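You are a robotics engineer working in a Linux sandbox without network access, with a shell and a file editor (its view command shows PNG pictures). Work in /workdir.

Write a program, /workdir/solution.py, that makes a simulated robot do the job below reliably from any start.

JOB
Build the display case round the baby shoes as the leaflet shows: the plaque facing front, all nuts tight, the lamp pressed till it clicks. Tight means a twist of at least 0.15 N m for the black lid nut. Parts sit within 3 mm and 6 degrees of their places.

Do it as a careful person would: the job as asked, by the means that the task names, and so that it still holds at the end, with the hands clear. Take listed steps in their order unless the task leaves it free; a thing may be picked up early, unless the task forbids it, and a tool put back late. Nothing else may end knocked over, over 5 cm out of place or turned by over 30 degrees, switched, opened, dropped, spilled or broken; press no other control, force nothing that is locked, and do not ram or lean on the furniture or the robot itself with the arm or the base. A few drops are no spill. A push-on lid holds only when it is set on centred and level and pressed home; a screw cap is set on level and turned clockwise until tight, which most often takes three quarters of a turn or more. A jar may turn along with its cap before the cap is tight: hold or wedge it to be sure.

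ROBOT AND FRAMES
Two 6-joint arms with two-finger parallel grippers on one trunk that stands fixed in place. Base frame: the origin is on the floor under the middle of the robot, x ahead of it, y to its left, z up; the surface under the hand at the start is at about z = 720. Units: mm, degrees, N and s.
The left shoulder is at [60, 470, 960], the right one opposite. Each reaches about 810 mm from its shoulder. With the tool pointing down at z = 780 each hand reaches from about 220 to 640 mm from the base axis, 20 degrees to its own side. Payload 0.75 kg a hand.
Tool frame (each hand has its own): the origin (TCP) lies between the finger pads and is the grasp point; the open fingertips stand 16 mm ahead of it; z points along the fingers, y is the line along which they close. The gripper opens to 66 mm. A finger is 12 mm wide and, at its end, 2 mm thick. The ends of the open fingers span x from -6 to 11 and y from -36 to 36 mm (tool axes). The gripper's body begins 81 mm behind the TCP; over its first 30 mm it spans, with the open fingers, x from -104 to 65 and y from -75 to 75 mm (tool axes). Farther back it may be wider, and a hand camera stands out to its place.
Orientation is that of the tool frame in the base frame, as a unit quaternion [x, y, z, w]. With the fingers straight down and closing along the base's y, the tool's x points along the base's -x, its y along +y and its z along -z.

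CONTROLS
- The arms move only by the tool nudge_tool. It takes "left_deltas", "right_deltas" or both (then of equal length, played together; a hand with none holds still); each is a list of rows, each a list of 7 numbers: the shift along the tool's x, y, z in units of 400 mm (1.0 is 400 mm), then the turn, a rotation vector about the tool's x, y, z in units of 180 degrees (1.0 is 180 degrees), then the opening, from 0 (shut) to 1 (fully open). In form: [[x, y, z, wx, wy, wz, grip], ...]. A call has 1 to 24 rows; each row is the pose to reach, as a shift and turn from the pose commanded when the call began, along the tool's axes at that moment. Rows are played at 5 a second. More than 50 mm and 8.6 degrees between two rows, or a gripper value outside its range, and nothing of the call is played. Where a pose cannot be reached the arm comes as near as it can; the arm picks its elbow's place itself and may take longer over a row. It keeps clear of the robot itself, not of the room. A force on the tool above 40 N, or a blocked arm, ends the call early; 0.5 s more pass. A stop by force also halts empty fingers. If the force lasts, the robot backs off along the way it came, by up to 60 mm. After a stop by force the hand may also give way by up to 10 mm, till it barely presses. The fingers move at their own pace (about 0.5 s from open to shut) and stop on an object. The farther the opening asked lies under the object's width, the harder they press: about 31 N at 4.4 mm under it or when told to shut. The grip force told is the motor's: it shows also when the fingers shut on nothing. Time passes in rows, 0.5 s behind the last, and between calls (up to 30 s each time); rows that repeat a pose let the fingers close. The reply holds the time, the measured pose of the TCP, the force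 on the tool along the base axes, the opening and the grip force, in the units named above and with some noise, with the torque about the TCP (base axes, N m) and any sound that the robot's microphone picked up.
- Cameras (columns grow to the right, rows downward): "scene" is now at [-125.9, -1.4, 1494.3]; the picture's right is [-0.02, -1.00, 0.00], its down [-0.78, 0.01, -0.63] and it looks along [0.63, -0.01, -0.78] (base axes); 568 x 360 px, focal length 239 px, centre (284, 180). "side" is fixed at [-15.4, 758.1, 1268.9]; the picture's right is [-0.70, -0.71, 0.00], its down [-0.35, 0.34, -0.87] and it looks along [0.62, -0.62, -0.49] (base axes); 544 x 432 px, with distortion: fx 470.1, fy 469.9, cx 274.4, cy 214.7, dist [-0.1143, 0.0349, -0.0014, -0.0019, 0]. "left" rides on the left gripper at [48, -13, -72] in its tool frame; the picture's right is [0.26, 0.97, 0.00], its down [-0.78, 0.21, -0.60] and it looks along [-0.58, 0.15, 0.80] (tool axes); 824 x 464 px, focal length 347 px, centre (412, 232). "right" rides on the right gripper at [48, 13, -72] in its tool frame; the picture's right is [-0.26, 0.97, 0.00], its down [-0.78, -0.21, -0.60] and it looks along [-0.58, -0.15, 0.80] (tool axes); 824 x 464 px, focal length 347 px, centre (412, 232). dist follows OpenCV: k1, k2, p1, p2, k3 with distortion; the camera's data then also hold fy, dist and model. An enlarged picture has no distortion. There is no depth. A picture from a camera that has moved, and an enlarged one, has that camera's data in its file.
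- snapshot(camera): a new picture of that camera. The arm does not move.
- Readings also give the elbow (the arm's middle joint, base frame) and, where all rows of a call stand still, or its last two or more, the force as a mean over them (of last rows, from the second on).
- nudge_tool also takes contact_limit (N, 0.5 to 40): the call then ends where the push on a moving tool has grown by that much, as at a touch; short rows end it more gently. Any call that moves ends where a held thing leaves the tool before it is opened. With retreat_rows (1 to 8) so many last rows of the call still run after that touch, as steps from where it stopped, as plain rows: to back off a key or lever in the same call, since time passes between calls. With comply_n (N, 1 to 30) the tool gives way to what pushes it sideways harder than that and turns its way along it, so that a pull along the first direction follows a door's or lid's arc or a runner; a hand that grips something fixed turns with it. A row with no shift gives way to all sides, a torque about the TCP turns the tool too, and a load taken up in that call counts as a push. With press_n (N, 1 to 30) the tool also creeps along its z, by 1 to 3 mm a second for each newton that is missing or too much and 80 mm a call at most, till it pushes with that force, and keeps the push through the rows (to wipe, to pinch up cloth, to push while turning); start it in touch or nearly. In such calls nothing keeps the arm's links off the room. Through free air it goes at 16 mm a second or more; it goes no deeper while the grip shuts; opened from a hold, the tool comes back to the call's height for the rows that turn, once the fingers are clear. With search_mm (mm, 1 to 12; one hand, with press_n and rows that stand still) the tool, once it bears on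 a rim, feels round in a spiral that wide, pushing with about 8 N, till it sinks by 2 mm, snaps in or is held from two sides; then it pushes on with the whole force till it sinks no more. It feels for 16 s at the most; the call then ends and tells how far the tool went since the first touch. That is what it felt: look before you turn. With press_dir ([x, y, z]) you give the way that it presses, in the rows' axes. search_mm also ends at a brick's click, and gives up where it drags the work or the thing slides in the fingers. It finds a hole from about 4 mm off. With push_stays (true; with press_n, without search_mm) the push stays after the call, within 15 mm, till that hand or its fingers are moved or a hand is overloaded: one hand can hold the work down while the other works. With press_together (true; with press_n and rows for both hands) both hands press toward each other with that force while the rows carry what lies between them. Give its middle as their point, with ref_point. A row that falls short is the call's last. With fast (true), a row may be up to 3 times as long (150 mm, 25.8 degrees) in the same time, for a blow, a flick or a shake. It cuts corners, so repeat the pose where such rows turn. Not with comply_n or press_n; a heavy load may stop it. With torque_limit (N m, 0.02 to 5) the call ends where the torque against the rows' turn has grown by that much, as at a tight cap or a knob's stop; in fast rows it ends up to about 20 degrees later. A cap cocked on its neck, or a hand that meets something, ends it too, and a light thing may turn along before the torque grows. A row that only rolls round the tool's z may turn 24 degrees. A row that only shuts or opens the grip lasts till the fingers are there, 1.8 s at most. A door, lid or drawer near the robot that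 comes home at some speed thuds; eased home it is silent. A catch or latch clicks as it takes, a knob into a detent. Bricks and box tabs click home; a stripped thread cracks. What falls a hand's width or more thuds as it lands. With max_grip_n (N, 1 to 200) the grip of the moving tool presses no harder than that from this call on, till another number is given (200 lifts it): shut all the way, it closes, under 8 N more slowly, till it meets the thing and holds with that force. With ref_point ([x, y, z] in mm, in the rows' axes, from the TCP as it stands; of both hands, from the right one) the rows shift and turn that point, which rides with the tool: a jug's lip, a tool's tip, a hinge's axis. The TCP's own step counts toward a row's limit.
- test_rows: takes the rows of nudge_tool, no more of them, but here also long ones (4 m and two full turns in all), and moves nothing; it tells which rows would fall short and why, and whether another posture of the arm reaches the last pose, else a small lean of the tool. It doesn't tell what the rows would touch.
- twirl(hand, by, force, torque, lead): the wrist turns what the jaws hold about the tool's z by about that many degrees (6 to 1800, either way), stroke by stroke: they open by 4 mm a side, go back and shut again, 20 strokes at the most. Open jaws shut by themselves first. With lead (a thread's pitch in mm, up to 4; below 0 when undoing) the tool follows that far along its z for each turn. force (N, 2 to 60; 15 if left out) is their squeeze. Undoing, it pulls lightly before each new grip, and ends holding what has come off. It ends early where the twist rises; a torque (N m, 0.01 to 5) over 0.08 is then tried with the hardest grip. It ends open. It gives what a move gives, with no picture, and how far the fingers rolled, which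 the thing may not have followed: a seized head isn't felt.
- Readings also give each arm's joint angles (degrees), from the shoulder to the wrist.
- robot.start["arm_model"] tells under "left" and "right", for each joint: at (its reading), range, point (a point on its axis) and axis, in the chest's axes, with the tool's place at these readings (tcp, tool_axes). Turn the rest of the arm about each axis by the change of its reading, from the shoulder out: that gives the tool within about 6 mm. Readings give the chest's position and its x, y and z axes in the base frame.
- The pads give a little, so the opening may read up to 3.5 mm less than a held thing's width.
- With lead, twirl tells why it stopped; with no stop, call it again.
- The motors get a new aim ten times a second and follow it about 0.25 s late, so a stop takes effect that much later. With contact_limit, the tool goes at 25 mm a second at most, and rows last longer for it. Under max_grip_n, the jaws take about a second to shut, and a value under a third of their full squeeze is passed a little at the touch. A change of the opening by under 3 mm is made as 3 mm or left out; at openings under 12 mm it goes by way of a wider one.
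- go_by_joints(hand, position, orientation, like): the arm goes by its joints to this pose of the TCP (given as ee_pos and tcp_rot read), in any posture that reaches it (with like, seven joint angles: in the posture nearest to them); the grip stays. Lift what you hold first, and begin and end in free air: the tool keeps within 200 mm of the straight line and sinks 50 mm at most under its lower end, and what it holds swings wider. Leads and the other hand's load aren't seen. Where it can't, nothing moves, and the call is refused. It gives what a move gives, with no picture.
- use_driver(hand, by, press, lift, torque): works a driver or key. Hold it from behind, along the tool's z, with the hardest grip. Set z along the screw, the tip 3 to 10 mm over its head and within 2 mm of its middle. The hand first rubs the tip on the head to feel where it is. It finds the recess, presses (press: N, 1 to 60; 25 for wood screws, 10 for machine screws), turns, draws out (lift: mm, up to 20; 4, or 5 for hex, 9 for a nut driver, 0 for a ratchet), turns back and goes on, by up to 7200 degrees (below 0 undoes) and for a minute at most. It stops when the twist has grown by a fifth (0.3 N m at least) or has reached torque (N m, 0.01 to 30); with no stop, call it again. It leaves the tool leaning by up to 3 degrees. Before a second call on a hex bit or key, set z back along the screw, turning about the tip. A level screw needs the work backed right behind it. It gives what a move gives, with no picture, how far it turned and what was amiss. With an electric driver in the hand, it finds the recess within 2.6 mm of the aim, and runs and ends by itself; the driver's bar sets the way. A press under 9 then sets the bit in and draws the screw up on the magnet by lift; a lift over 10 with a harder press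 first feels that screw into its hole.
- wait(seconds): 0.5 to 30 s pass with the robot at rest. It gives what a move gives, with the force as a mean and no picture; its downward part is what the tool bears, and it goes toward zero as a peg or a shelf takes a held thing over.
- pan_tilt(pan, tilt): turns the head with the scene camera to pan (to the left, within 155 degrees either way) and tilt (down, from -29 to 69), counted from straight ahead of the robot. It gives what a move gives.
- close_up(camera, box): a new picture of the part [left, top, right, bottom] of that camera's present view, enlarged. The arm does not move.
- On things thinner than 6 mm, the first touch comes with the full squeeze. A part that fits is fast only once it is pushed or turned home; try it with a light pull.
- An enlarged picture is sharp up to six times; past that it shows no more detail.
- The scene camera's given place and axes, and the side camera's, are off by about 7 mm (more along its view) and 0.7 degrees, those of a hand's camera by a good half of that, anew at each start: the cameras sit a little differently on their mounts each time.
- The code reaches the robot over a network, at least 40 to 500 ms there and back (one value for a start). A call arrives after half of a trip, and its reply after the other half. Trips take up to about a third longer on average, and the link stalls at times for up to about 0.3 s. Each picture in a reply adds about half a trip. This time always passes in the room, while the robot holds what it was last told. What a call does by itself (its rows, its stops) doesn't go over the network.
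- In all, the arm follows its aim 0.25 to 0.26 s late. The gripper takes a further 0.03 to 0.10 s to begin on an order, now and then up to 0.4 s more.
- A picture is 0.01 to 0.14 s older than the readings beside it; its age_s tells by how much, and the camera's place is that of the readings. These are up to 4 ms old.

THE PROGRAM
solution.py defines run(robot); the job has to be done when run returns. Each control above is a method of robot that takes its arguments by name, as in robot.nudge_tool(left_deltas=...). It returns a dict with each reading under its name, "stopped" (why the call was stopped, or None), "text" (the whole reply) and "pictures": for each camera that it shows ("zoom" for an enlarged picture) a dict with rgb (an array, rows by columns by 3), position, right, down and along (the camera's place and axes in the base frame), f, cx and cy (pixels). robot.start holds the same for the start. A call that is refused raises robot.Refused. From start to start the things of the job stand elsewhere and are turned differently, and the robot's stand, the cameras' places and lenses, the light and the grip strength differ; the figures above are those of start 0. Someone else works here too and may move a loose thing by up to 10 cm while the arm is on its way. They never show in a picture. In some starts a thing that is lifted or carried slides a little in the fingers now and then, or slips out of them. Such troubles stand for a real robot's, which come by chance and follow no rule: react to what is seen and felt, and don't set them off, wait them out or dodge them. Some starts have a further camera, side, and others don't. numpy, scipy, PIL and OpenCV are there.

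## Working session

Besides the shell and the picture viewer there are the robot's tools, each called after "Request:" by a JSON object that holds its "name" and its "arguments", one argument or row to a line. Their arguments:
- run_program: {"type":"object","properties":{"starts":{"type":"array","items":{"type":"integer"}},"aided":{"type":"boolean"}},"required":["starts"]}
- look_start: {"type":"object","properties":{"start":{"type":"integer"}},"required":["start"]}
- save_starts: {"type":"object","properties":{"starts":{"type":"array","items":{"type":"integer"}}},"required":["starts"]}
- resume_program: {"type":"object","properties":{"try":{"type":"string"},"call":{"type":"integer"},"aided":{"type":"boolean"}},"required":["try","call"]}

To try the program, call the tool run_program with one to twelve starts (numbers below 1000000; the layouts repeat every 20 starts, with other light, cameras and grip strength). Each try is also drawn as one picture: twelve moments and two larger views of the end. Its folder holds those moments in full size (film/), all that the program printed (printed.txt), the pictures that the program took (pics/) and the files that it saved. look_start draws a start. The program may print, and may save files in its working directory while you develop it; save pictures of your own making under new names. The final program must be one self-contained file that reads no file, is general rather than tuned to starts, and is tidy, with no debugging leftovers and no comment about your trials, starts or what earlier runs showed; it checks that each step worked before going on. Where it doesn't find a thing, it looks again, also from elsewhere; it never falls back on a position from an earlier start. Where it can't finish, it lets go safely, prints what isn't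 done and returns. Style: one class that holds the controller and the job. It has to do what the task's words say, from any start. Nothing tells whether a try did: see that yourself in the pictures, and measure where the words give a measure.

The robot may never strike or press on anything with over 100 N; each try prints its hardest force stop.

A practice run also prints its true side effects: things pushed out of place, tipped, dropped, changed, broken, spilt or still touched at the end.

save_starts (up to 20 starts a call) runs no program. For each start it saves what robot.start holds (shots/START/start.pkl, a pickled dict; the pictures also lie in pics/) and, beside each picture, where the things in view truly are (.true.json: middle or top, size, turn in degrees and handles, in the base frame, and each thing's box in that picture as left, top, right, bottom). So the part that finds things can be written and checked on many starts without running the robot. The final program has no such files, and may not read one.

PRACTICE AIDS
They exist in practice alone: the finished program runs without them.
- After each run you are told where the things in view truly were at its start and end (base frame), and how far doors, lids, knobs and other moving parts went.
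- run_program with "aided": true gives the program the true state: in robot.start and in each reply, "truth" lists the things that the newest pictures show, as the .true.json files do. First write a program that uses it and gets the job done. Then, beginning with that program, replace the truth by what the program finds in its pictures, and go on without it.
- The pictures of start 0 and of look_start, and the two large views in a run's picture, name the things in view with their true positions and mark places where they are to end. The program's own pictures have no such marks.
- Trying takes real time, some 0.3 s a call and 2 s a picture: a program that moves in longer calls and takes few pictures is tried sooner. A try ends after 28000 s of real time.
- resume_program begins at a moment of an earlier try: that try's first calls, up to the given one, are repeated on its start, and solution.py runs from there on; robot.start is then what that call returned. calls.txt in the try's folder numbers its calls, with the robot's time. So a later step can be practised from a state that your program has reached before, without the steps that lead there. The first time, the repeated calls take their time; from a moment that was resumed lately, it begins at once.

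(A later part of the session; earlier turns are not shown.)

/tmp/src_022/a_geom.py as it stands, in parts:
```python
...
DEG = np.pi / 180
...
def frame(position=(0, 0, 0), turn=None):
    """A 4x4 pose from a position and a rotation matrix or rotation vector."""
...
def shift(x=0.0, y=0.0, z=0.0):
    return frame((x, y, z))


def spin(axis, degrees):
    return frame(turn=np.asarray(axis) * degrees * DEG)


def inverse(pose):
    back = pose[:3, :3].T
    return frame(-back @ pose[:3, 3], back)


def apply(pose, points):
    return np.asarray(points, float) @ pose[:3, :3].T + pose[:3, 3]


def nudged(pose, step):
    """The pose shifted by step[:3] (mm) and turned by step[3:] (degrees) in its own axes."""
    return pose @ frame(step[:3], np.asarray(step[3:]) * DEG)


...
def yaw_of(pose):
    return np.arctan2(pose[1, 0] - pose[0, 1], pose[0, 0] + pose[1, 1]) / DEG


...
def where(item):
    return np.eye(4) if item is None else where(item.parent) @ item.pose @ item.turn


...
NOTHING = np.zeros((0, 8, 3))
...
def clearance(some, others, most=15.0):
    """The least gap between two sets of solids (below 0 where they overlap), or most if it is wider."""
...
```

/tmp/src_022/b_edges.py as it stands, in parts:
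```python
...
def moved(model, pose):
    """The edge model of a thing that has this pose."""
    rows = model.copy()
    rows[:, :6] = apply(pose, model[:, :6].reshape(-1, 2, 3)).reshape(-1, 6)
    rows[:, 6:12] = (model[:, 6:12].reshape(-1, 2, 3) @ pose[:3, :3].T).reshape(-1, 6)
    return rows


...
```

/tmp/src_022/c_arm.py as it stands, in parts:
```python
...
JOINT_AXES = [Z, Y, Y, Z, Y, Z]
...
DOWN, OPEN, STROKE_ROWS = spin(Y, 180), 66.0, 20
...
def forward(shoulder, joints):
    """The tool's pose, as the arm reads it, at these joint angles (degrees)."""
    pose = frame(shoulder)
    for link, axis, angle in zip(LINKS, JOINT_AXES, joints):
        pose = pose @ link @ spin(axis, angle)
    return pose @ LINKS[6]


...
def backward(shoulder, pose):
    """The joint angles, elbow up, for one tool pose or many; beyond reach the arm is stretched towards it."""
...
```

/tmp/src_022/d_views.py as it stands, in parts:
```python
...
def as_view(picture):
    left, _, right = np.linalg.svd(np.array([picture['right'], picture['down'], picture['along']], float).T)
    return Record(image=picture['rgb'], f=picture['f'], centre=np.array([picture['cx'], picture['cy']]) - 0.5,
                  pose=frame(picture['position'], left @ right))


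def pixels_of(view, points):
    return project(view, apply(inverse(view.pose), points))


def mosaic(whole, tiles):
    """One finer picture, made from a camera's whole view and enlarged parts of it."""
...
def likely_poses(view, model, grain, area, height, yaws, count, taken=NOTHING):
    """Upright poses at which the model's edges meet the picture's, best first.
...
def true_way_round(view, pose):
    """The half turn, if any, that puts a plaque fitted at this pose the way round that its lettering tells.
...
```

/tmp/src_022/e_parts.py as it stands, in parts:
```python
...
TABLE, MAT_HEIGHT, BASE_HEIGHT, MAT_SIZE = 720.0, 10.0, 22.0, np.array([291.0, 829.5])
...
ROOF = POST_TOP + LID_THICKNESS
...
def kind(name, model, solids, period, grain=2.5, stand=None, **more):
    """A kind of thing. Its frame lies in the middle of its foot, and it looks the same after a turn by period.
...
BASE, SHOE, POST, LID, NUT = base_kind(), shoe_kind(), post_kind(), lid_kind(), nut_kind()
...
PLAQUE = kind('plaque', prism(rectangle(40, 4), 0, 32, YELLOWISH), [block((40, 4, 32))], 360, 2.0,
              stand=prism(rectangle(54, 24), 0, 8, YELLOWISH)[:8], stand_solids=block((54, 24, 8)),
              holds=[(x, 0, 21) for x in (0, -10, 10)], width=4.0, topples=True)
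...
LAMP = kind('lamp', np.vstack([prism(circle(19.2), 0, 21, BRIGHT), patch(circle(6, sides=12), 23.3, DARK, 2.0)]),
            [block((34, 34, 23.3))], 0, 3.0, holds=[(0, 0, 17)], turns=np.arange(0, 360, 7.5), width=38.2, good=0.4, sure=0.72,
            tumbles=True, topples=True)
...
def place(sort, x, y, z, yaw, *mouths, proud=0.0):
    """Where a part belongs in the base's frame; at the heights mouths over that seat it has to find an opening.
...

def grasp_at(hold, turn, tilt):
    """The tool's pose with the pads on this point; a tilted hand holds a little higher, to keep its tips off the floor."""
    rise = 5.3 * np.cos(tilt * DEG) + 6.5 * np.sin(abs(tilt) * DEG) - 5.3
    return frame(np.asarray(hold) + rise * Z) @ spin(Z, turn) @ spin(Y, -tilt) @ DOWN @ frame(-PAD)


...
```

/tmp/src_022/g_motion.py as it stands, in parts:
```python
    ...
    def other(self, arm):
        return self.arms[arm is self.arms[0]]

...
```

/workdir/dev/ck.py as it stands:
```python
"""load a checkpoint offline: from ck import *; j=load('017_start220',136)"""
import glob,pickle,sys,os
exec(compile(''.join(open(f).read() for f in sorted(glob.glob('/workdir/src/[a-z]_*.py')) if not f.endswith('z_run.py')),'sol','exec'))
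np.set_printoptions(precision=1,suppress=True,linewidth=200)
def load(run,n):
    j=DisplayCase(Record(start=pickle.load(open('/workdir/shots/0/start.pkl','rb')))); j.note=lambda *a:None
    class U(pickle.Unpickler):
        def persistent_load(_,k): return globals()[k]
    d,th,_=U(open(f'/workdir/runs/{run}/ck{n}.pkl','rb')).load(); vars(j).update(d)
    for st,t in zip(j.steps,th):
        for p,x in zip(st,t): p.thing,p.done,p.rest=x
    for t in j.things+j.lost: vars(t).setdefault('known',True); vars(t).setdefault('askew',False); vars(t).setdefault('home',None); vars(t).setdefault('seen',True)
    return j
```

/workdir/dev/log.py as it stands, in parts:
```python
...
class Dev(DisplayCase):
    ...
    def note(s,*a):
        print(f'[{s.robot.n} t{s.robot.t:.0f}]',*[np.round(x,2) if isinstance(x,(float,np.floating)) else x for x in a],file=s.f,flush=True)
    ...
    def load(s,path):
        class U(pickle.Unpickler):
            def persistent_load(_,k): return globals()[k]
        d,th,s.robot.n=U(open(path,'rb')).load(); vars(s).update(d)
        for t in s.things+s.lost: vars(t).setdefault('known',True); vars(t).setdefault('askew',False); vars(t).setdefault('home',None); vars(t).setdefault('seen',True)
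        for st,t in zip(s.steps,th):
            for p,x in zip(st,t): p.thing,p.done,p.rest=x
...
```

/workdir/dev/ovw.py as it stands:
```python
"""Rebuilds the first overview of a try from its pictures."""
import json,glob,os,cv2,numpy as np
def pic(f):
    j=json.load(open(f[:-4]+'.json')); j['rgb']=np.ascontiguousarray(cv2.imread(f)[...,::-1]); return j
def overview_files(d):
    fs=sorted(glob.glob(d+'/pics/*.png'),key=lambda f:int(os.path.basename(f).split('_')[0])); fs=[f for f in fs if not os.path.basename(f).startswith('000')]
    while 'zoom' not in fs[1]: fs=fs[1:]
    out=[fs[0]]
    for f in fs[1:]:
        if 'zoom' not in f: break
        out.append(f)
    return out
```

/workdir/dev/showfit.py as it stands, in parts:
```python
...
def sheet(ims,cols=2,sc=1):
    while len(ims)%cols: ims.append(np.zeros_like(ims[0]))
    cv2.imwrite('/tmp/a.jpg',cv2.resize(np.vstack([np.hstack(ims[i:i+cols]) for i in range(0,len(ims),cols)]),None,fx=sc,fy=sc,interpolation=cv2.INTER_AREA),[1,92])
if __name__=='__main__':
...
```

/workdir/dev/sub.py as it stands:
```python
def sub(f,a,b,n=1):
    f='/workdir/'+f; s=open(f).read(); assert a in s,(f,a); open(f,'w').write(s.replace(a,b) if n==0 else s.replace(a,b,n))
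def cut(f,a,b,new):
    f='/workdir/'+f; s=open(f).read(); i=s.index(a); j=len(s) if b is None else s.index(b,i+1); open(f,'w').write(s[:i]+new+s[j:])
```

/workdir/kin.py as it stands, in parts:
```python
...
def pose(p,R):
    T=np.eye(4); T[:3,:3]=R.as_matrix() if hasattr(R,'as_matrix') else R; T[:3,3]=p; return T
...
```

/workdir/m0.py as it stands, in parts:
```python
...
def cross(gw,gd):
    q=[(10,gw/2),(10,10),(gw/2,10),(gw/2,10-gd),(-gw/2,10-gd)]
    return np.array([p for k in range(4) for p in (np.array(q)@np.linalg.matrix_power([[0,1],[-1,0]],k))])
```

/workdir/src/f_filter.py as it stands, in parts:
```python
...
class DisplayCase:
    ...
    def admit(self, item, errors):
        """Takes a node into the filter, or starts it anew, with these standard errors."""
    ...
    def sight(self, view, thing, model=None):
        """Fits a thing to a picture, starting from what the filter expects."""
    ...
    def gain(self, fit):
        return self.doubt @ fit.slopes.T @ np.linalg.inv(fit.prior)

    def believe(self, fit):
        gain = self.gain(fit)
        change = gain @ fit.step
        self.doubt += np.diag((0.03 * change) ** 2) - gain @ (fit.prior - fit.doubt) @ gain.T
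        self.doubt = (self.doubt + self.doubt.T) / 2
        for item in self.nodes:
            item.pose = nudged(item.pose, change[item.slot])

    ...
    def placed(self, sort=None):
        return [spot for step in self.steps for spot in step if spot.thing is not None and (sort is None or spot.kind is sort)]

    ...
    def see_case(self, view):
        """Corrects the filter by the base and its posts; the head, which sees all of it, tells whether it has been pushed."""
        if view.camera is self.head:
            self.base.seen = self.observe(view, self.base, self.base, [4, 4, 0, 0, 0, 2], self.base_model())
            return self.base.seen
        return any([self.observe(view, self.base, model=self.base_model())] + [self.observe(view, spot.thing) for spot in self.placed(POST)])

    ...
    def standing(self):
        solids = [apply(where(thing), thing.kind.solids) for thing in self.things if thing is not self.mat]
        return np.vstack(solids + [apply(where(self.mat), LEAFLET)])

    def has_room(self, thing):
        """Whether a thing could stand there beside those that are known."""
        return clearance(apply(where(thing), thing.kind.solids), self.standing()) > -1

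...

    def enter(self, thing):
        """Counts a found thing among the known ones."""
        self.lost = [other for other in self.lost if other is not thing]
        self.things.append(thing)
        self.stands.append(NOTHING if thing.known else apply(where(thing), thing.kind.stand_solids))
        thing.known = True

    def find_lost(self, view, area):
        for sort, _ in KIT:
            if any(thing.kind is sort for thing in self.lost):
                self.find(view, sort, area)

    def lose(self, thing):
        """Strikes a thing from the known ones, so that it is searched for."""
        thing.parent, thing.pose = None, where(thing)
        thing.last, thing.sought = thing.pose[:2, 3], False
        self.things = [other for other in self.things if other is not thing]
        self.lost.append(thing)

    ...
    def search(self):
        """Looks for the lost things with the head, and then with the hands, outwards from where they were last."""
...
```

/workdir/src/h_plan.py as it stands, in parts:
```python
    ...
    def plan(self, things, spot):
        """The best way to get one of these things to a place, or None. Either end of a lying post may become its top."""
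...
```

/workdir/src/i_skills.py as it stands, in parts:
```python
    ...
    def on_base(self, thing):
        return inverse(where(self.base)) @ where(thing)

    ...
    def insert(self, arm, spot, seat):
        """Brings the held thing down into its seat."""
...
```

```bash
cd /workdir && cat > dev/ovs.py <<'E'
"""overviews of a run dir: list of (call number, view)"""
import sys,glob,os,time
exec(open('/workdir/dev/ck.py').read())
sys.path.insert(0,'/workdir/dev')
from ovw import pic
def overviews(run):
    d='/workdir/runs/'+run
    fs=sorted(glob.glob(d+'/pics/*.png'),key=lambda f:int(os.path.basename(f).split('_')[0])); fs=[f for f in fs if not os.path.basename(f).startswith('000')]
    calls=[l.split() for l in open(d+'/calls.txt')]; ns=[int(c[0]) for c in calls if c[0].isdigit() and c[3] in('snapshot','close_up')]
    assert len(ns)==len(fs),(len(ns),len(fs))
    out={}
    for i,f in enumerate(fs):
        if 'scene' in f and 'zoom' in fs[i+1]:
            k=i+1
            while k<len(fs) and 'zoom' in fs[k] and ns[k]==ns[k-1]+1: k+=1
            out[ns[i]]=fs[i:k]
    return out,dict(zip(ns,fs))
def overview(files):
    V=[as_view(pic(f)) for f in files]; V=V[:1]+[v for v in V[1:] if abs(v.f-V[1].f)<30]; return mosaic(V[0],V[1:])
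def crop(v,p,w=110,h=80,z=2.5):
    c=pixels_of(v,np.array([p],float))[0].astype(int); im=cv2.copyMakeBorder(v.image,h,h,w,w,0)
    return cv2.resize(im[c[1]:c[1]+2*h,c[0]:c[0]+2*w,::-1],None,fx=z,fy=z,interpolation=cv2.INTER_CUBIC)
E
for s in 304 319 302 307 314 316 306 303 308; do echo == $s; grep -E "SETBACK|PLAN|found|DROP|FAIL" runs/023_start$s/log.txt | tail -n +20 | grep -B9 FAIL | cut -c1-150; done 2>&1 | grep -v "^--" | head -190
```

```text
== 304
[52 t81] found shoe [ -68.9 -234.2  -22. ] [-0.  0.  1.] [ 1. -0.  0.] scene 0.84 48.8
[52 t81] PLAN shoe [32. 26. -3.] right tilt 20.0 hold [15.   0.  15.9] cost 3.24  
[77 t113] PLAN shoe [-32.  26.  -3.] right tilt 20.0 hold [ 0.   0.  15.9] cost 2.9  
[87 t127] DROP shoe [381.6 -27.2 802.5] [0. 0. 1.]
[87 t127] SETBACK dropped on purpose
[155 t266] SETBACK no shoe is found within reach
[223 t408] SETBACK no shoe is found within reach
[291 t549] SETBACK no shoe is found within reach
[359 t690] SETBACK no shoe is found within reach
[359 t690] FAIL no shoe is found within reach
[381 t712] found plaque [183.5   1.8 -21.6] [ 0. -0.  1.] [-1.  0.  0.] scene 0.66 28.4
[381 t712] SETBACK no plaque is found within reach
[389 t712] found plaque [192.8   2.1 -31.6] [ 0. -0.  1.] [-1.  0.  0.] scene 0.63 27.36
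[389 t712] SETBACK no plaque is found within reach
[397 t712] found plaque [  -9.4 -348.5  -19.7] [-0.1 -1.   0. ] [0. 0. 1.] scene 0.58 32.7
[397 t712] PLAN plaque [-36. -71.  -8.] right tilt -80.0 hold [ 0.   5.8 20. ] cost 7.56 pass 
[420 t816] SETBACK it found no way there; nothing moved
[445 t849] PLAN plaque [-36. -71.  -8.] right tilt 10.0 hold [ 0.  0. 22.] cost 0.88  
[472 t882] SETBACK the plaque does not sit in its place
[472 t882] FAIL the plaque does not sit in its place
== 319
[50 t86] found shoe [ -72.2 -236.8  -22. ] [-0.  0.  1.] [1. 0. 0.] scene 0.8 46.08
[50 t86] PLAN shoe [32. 26. -3.] right tilt 35.0 hold [15.   0.  16.8] cost 4.52  
[75 t122] PLAN shoe [-32.  26.  -3.] right tilt -20.0 hold [15.   0.  15.9] cost 4.08  
[86 t142] DROP shoe [435.  -25.5 804.5] [0. 0. 1.]
[86 t142] SETBACK dropped on purpose
[153 t291] SETBACK no shoe is found within reach
[220 t441] SETBACK no shoe is found within reach
[287 t591] SETBACK no shoe is found within reach
[354 t740] SETBACK no shoe is found within reach
[354 t740] FAIL no shoe is found within reach
== 302
[164 t280] found plaque [-113.2 -194.6  -32. ] [0. 0. 1.] [ 1.  0. -0.] right 0.77 31.82
[164 t280] PLAN plaque [-36. -71.  -8.] left tilt -15.0 hold [ 0.   0.  22.5] cost 1.09  
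[172 t300] SETBACK the plaque is not where it was
[183 t308] found plaque [182.8  69.4 -21.7] [0. 0. 1.] [-1. -0.  0.] scene 0.62 18.35
[183 t308] SETBACK no plaque is found within reach
[194 t363] found plaque [183.4  16.  -31.9] [-0. -0.  1.] [-1. -0. -0.] left 0.74 40.69
[194 t363] SETBACK no plaque is found within reach
[205 t403] found plaque [192.4  71.5 -31.7] [0. 0. 1.] [-1. -0.  0.] scene 0.58 15.86
[205 t403] SETBACK no plaque is found within reach
[205 t403] FAIL no plaque is found within reach
== 307
[163 t323] found plaque [-114.  -253.5  -32. ] [ 0. -0.  1.] [ 1. -0. -0.] right 0.77 40.6
[163 t323] PLAN plaque [-36. -71.  -8.] right tilt 35.0 hold [ 0.   7.9 20. ] cost 15.47  relay
[166 t360] SETBACK the plaque is not where it was
[179 t386] found plaque [-114.  -366.3  -32. ] [ 0. -0.  1.] [ 1. -0. -0.] right 0.72 35.88
[179 t386] PLAN plaque [-36. -71.  -8.] right tilt -35.0 hold [ 0.   7.9 20. ] cost 14.62  relay
[181 t419] SETBACK the plaque is not where it was
[193 t441] found plaque [-114.1 -336.8  -32. ] [0. 0. 1.] [ 1. -0. -0.] right 0.71 44.6
[193 t441] PLAN plaque [-36. -71.  -8.] right tilt 35.0 hold [ 0.   7.9 20. ] cost 18.68  relay
[196 t478] SETBACK the plaque is not where it was
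[196 t478] FAIL the plaque is not where it was
== 314
[133 t234] SETBACK dropped on purpose
[143 t241] found plaque [182.7  58.4 -21.8] [ 0. -0.  1.] [-1. -0.  0.] scene 0.71 28.89
[143 t241] SETBACK no plaque is found within reach
[151 t241] found plaque [192.2  58.  -31.8] [ 0. -0.  1.] [-1. -0.  0.] scene 0.7 28.52
[151 t241] SETBACK no plaque is found within reach
[159 t241] found plaque [191.6  -6.3 -31.8] [-0.  0.  1.] [-1. -0. -0.] scene 0.6 21.5
[159 t241] SETBACK no plaque is found within reach
[170 t344] found plaque [183.5 -43.  -21.9] [-0. -0.  1.] [-1.  0. -0.] right 0.72 43.76
[170 t344] SETBACK no plaque is found within reach
[170 t344] FAIL no plaque is found within reach
== 316
[133 t218] SETBACK dropped on purpose
[143 t225] found plaque [192.2 -71.  -31.8] [ 0. -0.  1.] [-1.  0.  0.] scene 0.66 21.2
[143 t225] SETBACK no plaque is found within reach
[154 t277] found plaque [182.7 -80.3 -31.9] [-0. -0.  1.] [-1.  0. -0.] right 0.65 30.93
[154 t277] SETBACK no plaque is found within reach
[169 t335] found plaque [ 183.2 -109.9  -31.8] [-0.  0.  1.] [-1.  0. -0.] right 0.64 33.63
[169 t335] SETBACK no plaque is found within reach
[184 t394] found plaque [183.5 -51.6 -31.9] [-0. -0.  1.] [-1.  0. -0.] right 0.73 45.1
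[184 t394] SETBACK no plaque is found within reach
[184 t394] FAIL no plaque is found within reach
[636 t1395] SETBACK the post is not where it was
[689 t1517] SETBACK no post is found within reach
[703 t1544] found post [-103.2  359.7  -32.3] [0. 0. 1.] [-1.  0.  0.] left 0.7 21.47
[703 t1544] PLAN post [-70.  105.   -5.2] left tilt 0.0 hold [ 0.  0. 55.] cost 0.13  
[705 t1549] SETBACK the post is not where it was
[758 t1673] SETBACK no post is found within reach
[772 t1701] found post [-105.9  371.   -22.3] [0. 0. 1.] [-0.  1. -0.] left 0.68 14.3
[772 t1701] PLAN post [-70.  105.   -5.2] left tilt 0.0 hold [ 0.  0. 55.] cost 0.27  
[774 t1707] SETBACK the post is not where it was
[774 t1707] FAIL the post is not where it was
== 306
[223 t295] found cube [ 189.4 -232.4  -31.6] [-0.  0.  1.] [-0.  1. -0.] right 0.62 23.72
[223 t295] SETBACK no cube is found within reach
[267 t388] found cube [-123.3  224.6  -32.1] [-0. -0.  1.] [-1. -0. -0.] left 0.65 14.09
[267 t388] PLAN cube [ 28. -71.  -8.] left tilt 45.0 hold [ 0.  0. 20.] cost 11.62  relay
[269 t398] SETBACK the cube is not where it was
[282 t413] found cube [-123.   238.7  -29. ] [-0. -0.  1.] [-0.  1.  0.] left 0.64 25.78
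[282 t413] PLAN cube [ 28. -71.  -8.] left tilt 45.0 hold [ 0.  0. 20.] cost 12.18  relay
[284 t423] SETBACK the cube is not where it was
[344 t547] SETBACK no cube is found within reach
[344 t547] FAIL no cube is found within reach
[369 t589] SETBACK the post is not where it was
[414 t696] found post [-104.7 -221.3  -21.9] [-0.  0.  1.] [-0.  1. -0.] right 0.69 36.52
[414 t696] PLAN post [  70.  -105.    -5.2] right tilt 5.0 hold [ 0.   0.  55.5] cost 0.3  
[416 t701] SETBACK the post is not where it was
[470 t816] PLAN post [  70.  -105.    -5.2] right tilt 35.0 hold [ 0.   0.  57.8] cost 5.48  
[473 t827] SETBACK the post is not where it was
[483 t833] found post [173.7  51.9 -11.8] [-0.3 -0.9  0. ] [-0. -0. -1.] scene 0.63 90.31
[535 t973] PLAN post [  70.  -105.    -5.2] right tilt 50.0 hold [ 0.   0.  73.1] cost 7.88  
[537 t986] SETBACK the post is not where it was
[537 t986] FAIL the post is not where it was
[538 t988] SETBACK no post is found within reach
[548 t997] found post [172.4 114.4 -11.7] [-0.3 -1.   0. ] [-0.  0. -1.] scene 0.64 89.13
[548 t997] SETBACK no post is found within reach
[556 t997] found post [122.1 -75.4 -11.8] [-0.3  1.   0. ] [ 0.  0. -1.] scene 0.61 68.5
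[556 t997] SETBACK no post is found within reach
[564 t997] found post [163.6  89.1 -11.7] [-0.3 -1.   0. ] [-0.  0. -1.] scene 0.59 84.19
[564 t997] SETBACK no post is found within reach
[577 t1070] found post [159.9  53.2 -11.1] [-0.2 -1.   0. ] [-0. -0. -1.] right 0.6 90.96
[577 t1070] SETBACK no post is found within reach
[577 t1070] FAIL no post is found within reach
[586 t1082] SETBACK no post is found within reach
[594 t1082] SETBACK no post is found within reach
[602 t1082] SETBACK no post is found within reach
[610 t1082] SETBACK no post is found within reach
[618 t1082] SETBACK no post is found within reach
[618 t1082] FAIL no post is found within reach
[625 t1082] SETBACK no post is found within reach
[633 t1082] SETBACK no post is found within reach
[641 t1082] SETBACK no post is found within reach
[649 t1082] SETBACK no post is found within reach
[657 t1082] SETBACK no post is found within reach
[657 t1082] FAIL no post is found within reach
== 303
[493 t751] found post [146.7  30.2 -22. ] [-0. -0.  1.] [-1. -0. -0.] scene 0.85 104.7
[493 t751] PLAN post [ -70.  -105.    -5.2] left tilt 45.0 hold [ 0.  0. 73.] cost 5.93  
[530 t805] SETBACK no post is found within reach
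[600 t985] SETBACK no post is found within reach
[612 t1005] found post [135.8 -68.8 -12.1] [-0.3  0.9  0. ] [ 0.  0. -1.] right 0.65 86.89
[612 t1005] SETBACK no post is found within reach
[682 t1185] SETBACK no post is found within reach
[694 t1204] found post [135.8 -69.  -11.9] [-0.3  0.9  0. ] [ 0.  0. -1.] right 0.64 85.29
[694 t1204] SETBACK no post is found within reach
[694 t1204] FAIL no post is found within reach
== 308
[343 t416] PLAN post [ -70.  -105.    -5.2] left tilt -40.0 hold [ 0.   0.  72.9] cost 4.67  
[355 t434] DROP post [570.2 -10.4 834.3] [0.  0.4 0.9]
[355 t434] SETBACK dropped on purpose
[427 t603] PLAN post [ -70.  -105.    -5.2] right tilt -45.0 hold [ 0.  0. 73.] cost 5.04  
[536 t812] SETBACK no post is found within reach
[607 t978] SETBACK no post is found within reach
[678 t1145] SETBACK no post is found within reach
[749 t1310] SETBACK no post is found within reach
[820 t1473] SETBACK no post is found within reach
[820 t1473] FAIL no post is found within reach
```

```bash
cd /workdir && cat > /tmp/t6.py <<'E'
exec(open('/workdir/dev/ovs.py').read())
C=[(304,90,(389,-110,766)),(319,90,(415,-132,765)),(302,150,(386,-173,746)),(307,140,(352,-305,751)),(314,134,(409,-323,732)),(316,134,(378,-290,746)),(306,200,(565,-393,742)),(306,360,(590,-20,750)),(303,500,(570,-31,740)),(308,356,(563,6,753)),(316,600,(511,-68,753)),(304,475,(362,-17,764))]
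ims=[]
for s,n,p in C:
    try:
        o,_=overviews(f'023_start{s}'); k=min([k for k in o if k>=n],default=max(o)); im=crop(overview(o[k]),p,z=2)
    except Exception as e: print(s,e); im=np.zeros((320,440,3),np.uint8); k=0
    cv2.putText(im,f'{s}:{k}',(4,20),0,.7,(255,0,255),2); ims.append(im)
cv2.imwrite('/tmp/a.jpg',np.vstack([np.hstack(ims[i:i+4]) for i in (0,4,8)]))
E
python3 /tmp/t6.py
```

```text
(no output)
```

View /tmp/a.jpg

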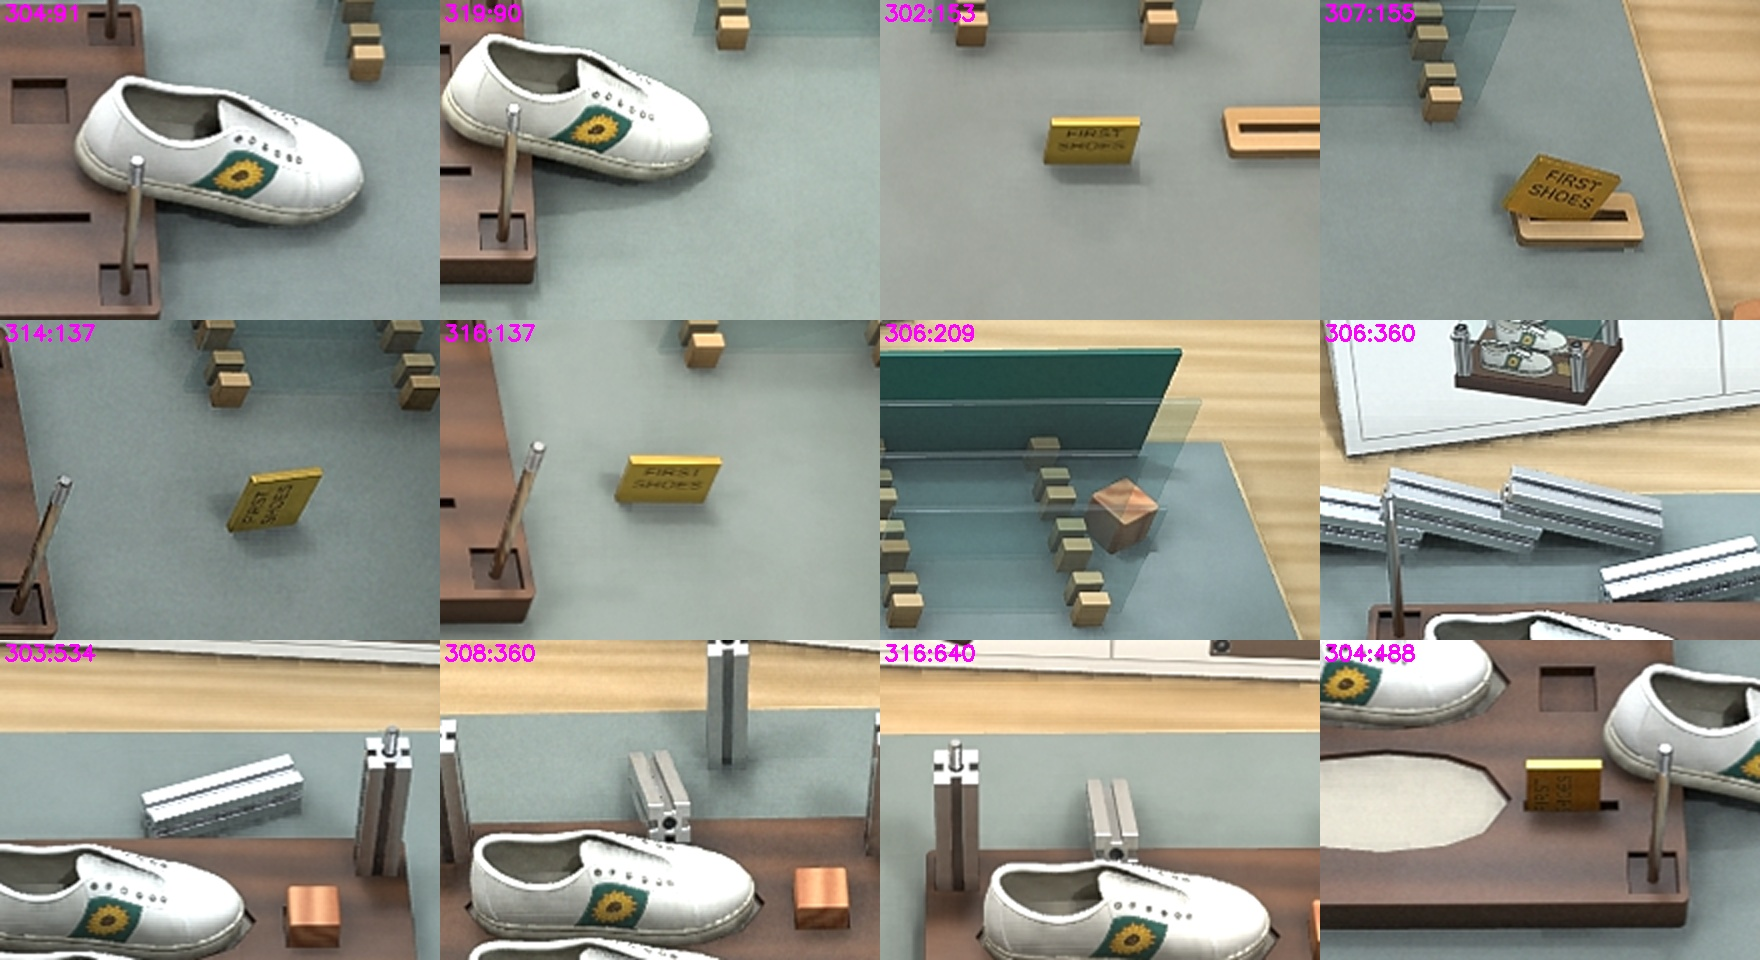

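```bash
cd /workdir && python3 - <<'E'
import sys; sys.path.insert(0,'dev')
from sub import sub,cut
f='src/f_filter.py'
cut(f,"    def has_room(self, thing):","    def enter(self, thing):",'''    def stances(self, sort, pose, eye, leaning):
        """How a thing may truly rest that looks from the eye as if it lay flat at this pose: on the mat, beside it or aslant."""
        middle, own, floor, mat = apply(pose, Z * sort.height / 2), pose[:3, :3], lowest(sort, pose), where(self.mat)
        margins = MAT_SIZE / 2 - np.abs(apply(inverse(mat), middle)[:2])
        floors = [level for level, possible in ((floor, margins.min() > -8), (floor - MAT_HEIGHT, margins.min() < -4)) if possible]
        flat = [(spin(Z, turn) @ pose, level) for level in floors for turn in (range(0, 180, 12) if sort is LID else [0])]
        aslant = [(spin(axis, lean) @ pose, floors[-1]) for axis in own.T if leaning and abs(axis[2]) < 0.5 for lean in (-22, -11, 11, 22)]
        if sort.tumbles and -sort.width - 6 < margins.min() < 10:
            across = mat[:3, margins.argmin()]
            rim_axis = np.cross(Z, across) * np.sign((middle - mat[:3, 3]) @ across)
            aslant += [(spin(rim_axis, lean) @ upright, TABLE) for lean in (20, 38) for upright in (pose, mat)]
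        flat_errors = ([[5, 5, 0.4], [0.3, 0.3, 4]] @ np.abs(own)).ravel()
        for ways, errors, handicap in ((flat, flat_errors, 0), (aslant, [4, 4, 2, 7, 7, 7], 0.05)):
            for turned, level in ways:
                turned = frame(middle, turned[:3, :3]) @ shift(z=-sort.height / 2)
                slide = (middle - eye) * (level - lowest(sort, turned)) / (middle - eye)[2]
                yield Record(pose=frame(slide) @ turned, errors=errors, handicap=handicap)

    def candidates(self, view, sort, area, count, fallen):
        """Lists of stances in which things of a kind may rest; the likelier lists come first."""
        base, lying = where(self.base), spin(X, -90) @ shift(z=-sort.height / 2)
        floors = [(area, TABLE + MAT_HEIGHT + sort.raised, self.standing())]
        top = np.array([np.maximum(area[0], base[:2, 3] - [80, 115]), np.minimum(area[1], base[:2, 3] + [80, 115])])
        if (sort.tumbles or fallen) and np.all(top[1] - top[0] > 20):
            floors.append((top, base[2, 3] + ROOF * len(self.placed(LID)), NOTHING))
        sides = [(shift(), {'lid': 0, 'plaque': 180}.get(sort.name, sort.period))]
        if sort.topples and fallen:
            sides.append((shift(z=-lowest(sort, lying)) @ lying, 360 if sort is LAMP else 180))
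        for (area, level, taken), (side, period) in itertools.product(floors, sides):
            mark = moved(sort.model if fallen and sort is PLAQUE else sort.mark, side)
            stride = min(15.0, 2.4 * sort.grain / np.ptp(mark[:, :2], axis=0).max() / DEG)
            square, every = (np.arange(0, max(period, 1), step) + yaw_of(base) for step in (90, stride))
            for yaws in [every] if fallen or len(every) < 8 else [square, every]:
                poses = likely_poses(view, mark, sort.grain, area, level, yaws, count, taken)
                yield [stance for rank, pose in enumerate(poses)
                       for stance in self.stances(sort, pose @ side, view.pose[:3, 3], fallen and rank < 4)]

    def doubted(self, thing, pose):
        """Whether a thing has been looked for in vain at about this place."""
        return any(sort is thing.kind and np.linalg.norm(pose[:3, 3] - point) < 12 for sort, point in self.mirages)

    def find(self, view, sort, area):
        """Looks in a picture for the lost things of a kind; in an unlikely place one has to show plainly."""
        missing = [thing for thing in self.lost if thing.kind is sort]
        fallen = any(thing.known for thing in missing)
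        view.pose, models = where(view.camera), [sort.portrait] + [sort.model] * (fallen and sort is PLAQUE)

        def fitted(pose, stance):
            thing = missing[0]
            thing.pose = pose
            if clearance(apply(pose, sort.solids), self.standing()) < -1 - 100 * stance.handicap:
                return None
            fit = max((self.sight(view, self.admit(thing, stance.errors), model) for model in models), key=lambda fit: fit.match)
            fit.found, fit.stance = nudged(pose, self.gain(fit)[thing.slot] @ fit.step), stance
            far = all(other.known and np.linalg.norm(fit.found[:2, 3] - other.last) > 170 for other in missing)
            unlikely = far or self.doubted(thing, fit.found) or sort.pane and thing.home is not None
            fit.worth = fit.match - stance.handicap
            return fit if fit.worth > (0.82 if unlikely else sort.sure) and fit.support > 12 else None

        batches = self.candidates(view, sort, area, 2 * len(missing) + (4 if sort.width > 30 else 10), fallen)
        for stances in [sum(batches, [])] if fallen else batches:
            for first in sorted((fit for stance in stances if (fit := fitted(stance.pose, stance))), key=lambda fit: -fit.worth):
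                flip = true_way_round(view, where(view.camera) @ first.pose) if sort is PLAQUE else shift()
                if fit := fitted(first.found @ flip, first.stance):
                    self.believe(fit)
                    self.enter(missing.pop(0))
                    self.note('found', sort.name, self.on_base(self.things[-1])[:3, 3], where(self.things[-1])[:3, 2], where(self.things[-1])[:3, 1], view.camera.name, fit.match, fit.support, fit.stance.handicap)
                    if not missing:
                        return

''')
f='src/e_parts.py'
sub(f,'''def grasp_at(hold, turn, tilt):''','''def lowest(sort, pose):
    """The height of the lowest point of a thing at this pose."""
    return apply(pose, np.vstack([*sort.solids, sort.model[:, :3]]))[:, 2].min()


def grasp_at(hold, turn, tilt):''')
E
grep -n "has_room\|margins(\|levels(" src/*.py; cat src/a_geom.py | sed -n 1,144p
```

```text
"""Builds the display case round the baby shoes.

Every part, arm joint and camera is a node of one tree of frames. A Kalman filter corrects these frames
whenever a thing's edge model is fitted to a picture, and the last millimetres are found by touch.
"""
import functools
import itertools
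from types import SimpleNamespace as Record

import cv2
import numpy as np
from scipy.spatial import ConvexHull
from scipy.spatial.transform import Rotation

X, Y, Z = np.eye(3)
DEG = np.pi / 180


# ---------------------------------------------------------------- frames

def frame(position=(0, 0, 0), turn=None):
    """A 4x4 pose from a position and a rotation matrix or rotation vector."""
    pose = np.eye(4)
    pose[:3, 3] = position
    if turn is not None:
        turn = np.asarray(turn, float)
        pose[:3, :3] = turn if turn.ndim == 2 else cv2.Rodrigues(turn)[0]
    return pose


def shift(x=0.0, y=0.0, z=0.0):
    return frame((x, y, z))


def spin(axis, degrees):
    return frame(turn=np.asarray(axis) * degrees * DEG)


def inverse(pose):
    back = pose[:3, :3].T
    return frame(-back @ pose[:3, 3], back)


def apply(pose, points):
    return np.asarray(points, float) @ pose[:3, :3].T + pose[:3, 3]


def nudged(pose, step):
    """The pose shifted by step[:3] (mm) and turned by step[3:] (degrees) in its own axes."""
    return pose @ frame(step[:3], np.asarray(step[3:]) * DEG)


def step_between(a, b):
    """The step with which nudged() leads from pose a to pose b."""
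    change = inverse(a) @ b
    return np.r_[change[:3, 3], Rotation.from_matrix(change[:3, :3]).as_rotvec() / DEG]


def carried_over(pose):
    """The matrix that turns a small step of this pose into the same motion of the frame it is given in."""
    (x, y, z), turn = pose[:3, 3] * DEG, pose[:3, :3]
    rates = np.zeros((6, 6))
    rates[:3, :3] = rates[3:, 3:] = turn
    rates[:3, 3:] = np.array([[0, -z, y], [z, 0, -x], [-y, x, 0]]) @ turn
    return rates


def unit(vector):
    vector = np.asarray(vector, float)
    return vector / np.maximum(np.linalg.norm(vector, axis=-1, keepdims=True), 1e-9)


def angle_between(a, b):
    return np.arccos(np.clip(unit(a) @ unit(b), -1, 1)) / DEG


def yaw_of(pose):
    return np.arctan2(pose[1, 0] - pose[0, 1], pose[0, 0] + pose[1, 1]) / DEG


def node(parent, pose, **more):
    """A frame in the tree: pose is given in the parent's frame, and a joint may turn the frame on from there."""
    return Record(parent=parent, pose=pose, turn=np.eye(4), slot=None, **more)


def where(item):
    return np.eye(4) if item is None else where(item.parent) @ item.pose @ item.turn


def chain(item):
    """The nodes from the root to this one, each with its pose before its joint."""
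    if item is None:
        return []
    above = chain(item.parent)
    return above + [(item, above[-1][1] @ item.parent.turn @ item.pose if above else item.pose)]


# ---------------------------------------------------------------- solids

NOTHING = np.zeros((0, 8, 3))


def wedge(foot, head):
    """The eight corners of a solid between two level rectangles, each given as (x, x, y, y, z)."""
    return np.array([[[x, y, level[4]] for level in (foot, head) for y in level[2:4] for x in level[:2]]], float)


def block(size, x=0.0, y=0.0, low=0.0):
    """A box that stands on the height low."""
    plan = (x - size[0] / 2, x + size[0] / 2, y - size[1] / 2, y + size[1] / 2)
    return wedge(plan + (low,), plan + (low + size[2],))


def face_normals(solids):
    faces = np.array([[0, 2, 6, 4], [0, 1, 5, 4], [0, 1, 3, 2], [1, 3, 7, 5], [2, 3, 7, 6], [4, 5, 7, 6]])
    corners = solids[:, faces]
    return unit(np.cross(corners[:, :, 2] - corners[:, :, 0], corners[:, :, 3] - corners[:, :, 1]))


def clearance(some, others, most=15.0):
    """The least gap between two sets of solids (below 0 where they overlap), or most if it is wider."""
    apart = np.maximum(some.min(1)[:, None] - others.max(1), others.min(1) - some.max(1)[:, None]).max(2)
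    first, second = np.nonzero(apart < most)
    if len(first) == 0:
        return most
    a, b = face_normals(some)[first], face_normals(others)[second]
    skew = unit(np.cross(a[:, :, None], b[:, None, :3]).reshape(len(a), -1, 3))
    axes = np.concatenate([a, b, skew], 1).transpose(0, 2, 1)
    along_a, along_b = some[first] @ axes, others[second] @ axes
    gaps = np.maximum(along_a.min(1) - along_b.max(1), along_b.min(1) - along_a.max(1))
    return min(most, np.where(np.linalg.norm(axes, axis=1) > 0.5, gaps, -np.inf).max(1).min())


def hidden(points, solids):
    """Which points the solids hide from an eye at the origin."""
    if len(solids) == 0 or len(points) == 0:
        return np.zeros(len(points), bool)
    normals = face_normals(solids)
    extents = solids @ normals.transpose(0, 2, 1)
    along = (points - 0.8 * unit(points)) @ normals.reshape(-1, 3).T
    along = np.where(np.abs(along) < 1e-9, 1e-9, along).reshape(len(points), -1, 6)
    first, second = extents.min(1) / along, extents.max(1) / along
    enter, leave = np.minimum(first, second).max(2), np.maximum(first, second).min(2)
    return np.any((enter < leave) & (enter < 1) & (enter > 0), 1)
```

```bash
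cd /workdir && cat > dev/test_fall.py <<'E'
"""replays the first overview after each drop: python3 dev/test_fall.py 023_start304 ..."""
exec(open('/workdir/dev/ovs.py').read())
import re
def scenes(run):
    d='/workdir/runs/'+run; L=open(d+'/log.txt').read().splitlines(); o,_=overviews(run)
    cks=sorted(int(f.split('ck')[-1][:-4]) for f in glob.glob(d+'/ck*.pkl')); M=pickle.load(open(d+'/moves.pkl','rb'))
    for i,l in enumerate(L):
        m=re.match(r'\[(\d+) t\d+\] DROP ([a-z ]+) \[([^\]]*)\]',l)
        if not m or 'pane' in m[2]: continue
        n=int(m[1]); at=np.array(m[3].split(),float); ck=max(c for c in cks if c<n)
        closed=int(re.match(r'\[(\d+)',[x for x in L[:i] if 'closed off' in x][-1])[1]); mv=[x for x in M if x['n']<=closed][-1]
        j=load(run,ck); j.mirages=[]; arm=j.arms[mv['arm']=='right']; tcp=forward(arm.shoulder,mv['got'])[:3,3]
        th=min([t for t in j.things if t.kind.name==m[2] and t.parent is None],key=lambda t:np.linalg.norm(where(t)[:2,3]-tcp[:2]),default=None)
        if th is None: continue
        k=min([k for k in o if k>n],default=None)
        if k is None: continue
        v=overview(o[k]); v.camera=j.head
        for a in j.arms:
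            a.joints=backward(a.shoulder,shift(300,520*a.side,1020)@DOWN)
            for s,ax,q in zip(a.seats,JOINT_AXES,a.joints): s.turn=spin(ax,q)
        j.lost=[]; th.home=where(th); j.lose(th); th.last=at[:2]; j.see_case(v)
        after=[x for x in L[i+2:] if re.search('found|SETBACK|closed off',x)][:2]
        spot=[p for st in j.steps for p in st if p.kind is th.kind and p.thing is None][0]
        yield n,j,v,th,spot,after
if __name__=='__main__':
  for run in sys.argv[1:]:
    run,*only=run.split(':')
    for n,j,v,th,spot,after in scenes(run):
        if only and str(n) not in only: continue
        got=[]; j.note=lambda *a:got.append(a); t=time.time(); j.find_lost(v,j.area); t=time.time()-t
        old=re.search(r'found [a-z ]+\[([^\]]*)\] \[([^\]]*)\].* (\w+ [\d.]+) [\d.]+$',after[0]) if after else None
        good=old is not None and len(after)>1 and 'closed' in after[1]
        new=got[0] if got else None
        same=good and new is not None and np.linalg.norm(apply(j.on_base(th),Z*th.kind.height/2)-np.array(old[1].split(),float)-np.array(old[2].split(),float)*th.kind.height/2)<4
        if same: print(run[-3:],n,th.kind.name,'same',f'{new[6]:.2f} h{new[8]} {t:.0f}s',flush=True); continue
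        p=j.plan([th],spot) if new else None
        print(run[-3:],n,th.kind.name,'NEW',new and (apply(where(th),Z*th.kind.height/2),new[3],new[4],round(new[6],2),new[8]),f'{t:.0f}s','plan',p and (p.arm.name,round(p.cost,1),p.passing is not None,p.spot is not spot),'| old',old and (old[1],old[2],old[3]),good,flush=True)
E
(python3 dev/test_fall.py 023_start{304,319,302,307,314,316} > /tmp/f1.txt 2>&1 &  python3 dev/test_fall.py 023_start{306,303,308,301,312,317} > /tmp/f2.txt 2>&1; wait); cat /tmp/f1.txt /tmp/f2.txt | sed 's/array//g; s/np.float64//g'
```

```text
304 42 shoe same 0.84 h0 5s
304 87 shoe NEW (([ 395.6, -112.5,  763.7]), ([-0. , -0.3,  1. ]), ([ 1., -0.,  0.]), (0.81), 0.05) 3s plan ('right', (2.2), False, False) | old None False
304 371 plaque NEW (([461.6, 104.6, 767.4]), ([-0.4, -0. ,  0.9]), ([0.9, 0. , 0.4]), (0.88), 0.05) 13s plan None | old ('183.5   1.8 -21.6', ' 0. -0.  1.', 'scene 0.66') False
304 484 cube same 0.93 h0 2s
304 540 post same 0.84 h0 15s
304 600 post same 0.87 h0 14s
304 655 post same 0.75 h0 14s
319 40 shoe same 0.80 h0 5s
319 86 shoe NEW (([ 451.7, -101.1,  764.7]), ([-0. , -0.3,  1. ]), ([ 1., -0.,  0.]), (0.8), 0.05) 5s plan ('right', (3.7), False, False) | old None False
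319 364 plaque NEW (([336.9, 341. , 739.7]), ([-0.5, -0. ,  0.9]), ([-0.9, -0. , -0.5]), (0.89), 0.05) 14s plan ('left', (1.9), False, False) | old ('  -0.3 -365.3  -21.8', '0. 0. 1.', 'scene 0.68') True
319 408 cube same 0.85 h0 3s
319 666 post NEW (([598.9, -46.6, 773.3]), ([-0., -0.,  1.]), ([-1.,  0., -0.]), (0.74), 0.05) 17s plan ('right', (3.2), False, False) | old ('165.9 -62.8 -21.8', '-0. -0.  1.', 'scene 0.74') True
319 731 post same 0.82 h0 17s
319 797 post same 0.75 h0 17s
302 41 shoe same 0.83 h0 5s
302 90 shoe NEW (([ 412.7, -130.6,  752.4]), ([-0.,  0.,  1.]), ([1., 0., 0.]), (0.83), 0) 5s plan ('right', (4.8), False, False) | old ('   4.1 -235.9  -22. ', '-0.  0.  1.', 'scene 0.83') False
302 149 plaque NEW (([ 396.9, -167.5,  745.9]), ([-0.,  0.,  1.]), ([ 1., -0.,  0.]), (0.93), 0) 14s plan ('right', (2.1), False, False) | old ('-113.2 -194.6  -32. ', '0. 0. 1.', 'right 0.77') False
302 215 cube same 0.69 h0 2s
302 262 post same 0.84 h0 12s
302 317 post same 0.84 h0 11s
307 42 shoe same 0.86 h0 5s
307 87 shoe same 0.85 h0 4s
307 133 plaque NEW (([ 220.7, -276.1,  737.6]), ([-0.4, -0. ,  0.9]), ([-0.9,  0. , -0.4]), (0.86), 0.05) 16s plan ('right', (12.7), False, True) | old ('-113.9 -350.   -32. ', ' 0. -0.  1.', 'right 0.73') False
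307 208 cube same 0.91 h0 2s
307 251 post same 0.82 h0 15s
307 313 post same 0.87 h0 15s
307 370 post same 0.92 h0 12s
314 40 shoe same 0.87 h0 5s
314 87 shoe same 0.84 h0 4s
314 133 plaque NEW (([ 393.3, -341.2,  742.9]), ([ 0.2, -0.2,  1. ]), ([ 0.9,  0.4, -0.2]), (0.81), 0.05) 14s plan ('right', (0.5), False, False) | old ('182.7  58.4 -21.8', ' 0. -0.  1.', 'scene 0.71') False
314 182 cube same 0.87 h0 3s
314 225 post same 0.84 h0 13s
314 282 post same 0.88 h0 13s
314 340 post same 0.80 h0 12s
316 40 shoe same 0.83 h0 4s
316 87 shoe same 0.83 h0 3s
316 133 plaque NEW (([ 382.8, -291.2,  745.9]), ([-0.,  0.,  1.]), ([ 1., -0.,  0.]), (0.88), 0) 11s plan ('right', (0.6), False, False) | old ('192.2 -71.  -31.8', ' 0. -0.  1.', 'scene 0.66') False
316 196 cube NEW (([ 333.3, -510. ,  742. ]), ([-0.,  0.,  1.]), ([-0.7,  0.7, -0. ]), (0.87), 0) 2s plan ('right', (0.9), False, False) | old (' -64.7 -413.3  -27.7', '-0.  0.  1.', 'scene 0.88') True
316 239 post same 0.83 h0 11s
316 296 post NEW None 10s plan None | old ('-105.5  368.7  -22.2', '-0.  0.  1.', 'left 0.82') False
316 461 post same 0.84 h0 10s
306 39 shoe NEW (([ 360.4, -273.8,  752.5]), ([-0.,  0.,  1.]), ([1., 0., 0.]), (0.84), 0) 5s plan ('right', (1.6), False, False) | old (' -72.5 -234.4  -22. ', '-0.  0.  1.', 'scene 0.84') False
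306 106 shoe same 0.82 h0 4s
306 150 plaque NEW (([ 314.4, -363.3,  738.8]), ([-0.5,  0. ,  0.9]), ([-0.9, -0. , -0.5]), (0.83), 0.05) 15s plan ('right', (4.5), False, False) | old ('183.   -2.1 -21.6', ' 0. -0.  1.', 'scene 0.69') False
306 205 cube NEW (([ 549.9, -380.7,  743.1]), ([-0.,  0.,  1.]), ([-0.5,  0.8, -0. ]), (0.77), 0.05) 2s plan None | old (' 189.4 -232.4  -31.6', '-0.  0.  1.', 'right 0.62') False
306 355 post NEW (([535.4, -77.5, 744.1]), ([-0.3,  0.9,  0. ]), ([-0.6, -0.2, -0.7]), (0.66), 0.05) 12s plan None | old ('122.6 -77.  -11.8', '-0.3  1.   0. ', 'scene 0.6') False
303 38 shoe same 0.86 h0 4s
303 84 shoe same 0.83 h0 3s
303 140 plaque NEW (([ 422.2, -242.9,  732.1]), ([-1.,  0.,  0.]), ([0., 0., 1.]), (0.84), 0) 12s plan ('right', (8.5), True, False) | old (' -15.1 -241.1  -19.9', '-1.  0.  0.', 'scene 0.84') False
303 229 cube same 0.75 h0 2s
303 286 post NEW (([564.8, -32.1, 746.8]), ([-0.4,  0.9,  0.1]), ([-0.6, -0.2, -0.8]), (0.67), 0.05) 12s plan None | old None False
303 414 post NEW (([596.5,  96.7, 770.4]), ([-0., -0.,  1.]), ([0.1, 1. , 0. ]), (0.84), 0) 14s plan ('left', (1.8), False, False) | old ('144.2  98.1 -21.9', '-0. -0.  1.', 'scene 0.84') False
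303 482 post same 0.85 h0.05 12s
308 41 shoe same 0.82 h0 5s
308 100 shoe same 0.82 h0 5s
308 145 plaque same 0.89 h0 14s
308 194 cube NEW (([ 394.1, -342.9,  745.8]), ([ 0.4, -0.3,  0.9]), ([-0.7,  0.5,  0.5]), (0.92), 0.05) 2s plan ('right', (1.2), False, False) | old (' -59.  -345.3  -21.9', '-0.  0.  1.', 'scene 0.89') True
308 237 post same 0.80 h0 13s
308 295 post same 0.81 h0 10s
308 355 post NEW None 12s plan None | old None False
301 59 shoe same 0.87 h0 4s
301 103 shoe same 0.86 h0 5s
301 149 plaque NEW (([ 232.1, -471.6,  741.6]), ([-0.2,  0.5,  0.9]), ([-1. ,  0.1, -0.3]), (0.8), 0.05) 16s plan None | old ('  -5.6 -362.8  -21.7', '-0.  0.  1.', 'scene 0.64') False
301 215 cube same 0.88 h0 2s
301 260 post same 0.91 h0 14s
301 318 post same 0.89 h0 12s
301 376 post same 0.84 h0 11s
312 42 shoe same 0.80 h0 5s
312 88 shoe same 0.81 h0 3s
312 134 plaque NEW (([ 450.9, -196.9,  738.3]), ([ 1. , -0. , -0.1]), ([-0.1, -0. , -1. ]), (0.83), 0.05) 14s plan ('right', (6.3), True, False) | old (' -10.3 -280.9  -19.8', ' 1. -0. -0.', 'scene 0.82') True
312 197 cube same 0.86 h0 2s
312 243 post same 0.82 h0 15s
312 299 post same 0.83 h0 11s
312 357 post same 0.79 h0 11s
317 73 shoe NEW (([ 302.8, -197.8,  752.5]), ([-0.,  0.,  1.]), ([1., 0., 0.]), (0.85), 0) 5s plan ('right', (3.1), False, False) | old (' -54.1 -195.5  -21.9', '-0.  0.  1.', 'scene 0.85') False
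317 131 shoe same 0.83 h0 3s
317 183 plaque same 0.92 h0 14s
317 231 cube same 0.84 h0 2s
317 278 post same 0.81 h0 13s
317 339 post same 0.81 h0 13s
317 395 post same 0.84 h0 11s
```

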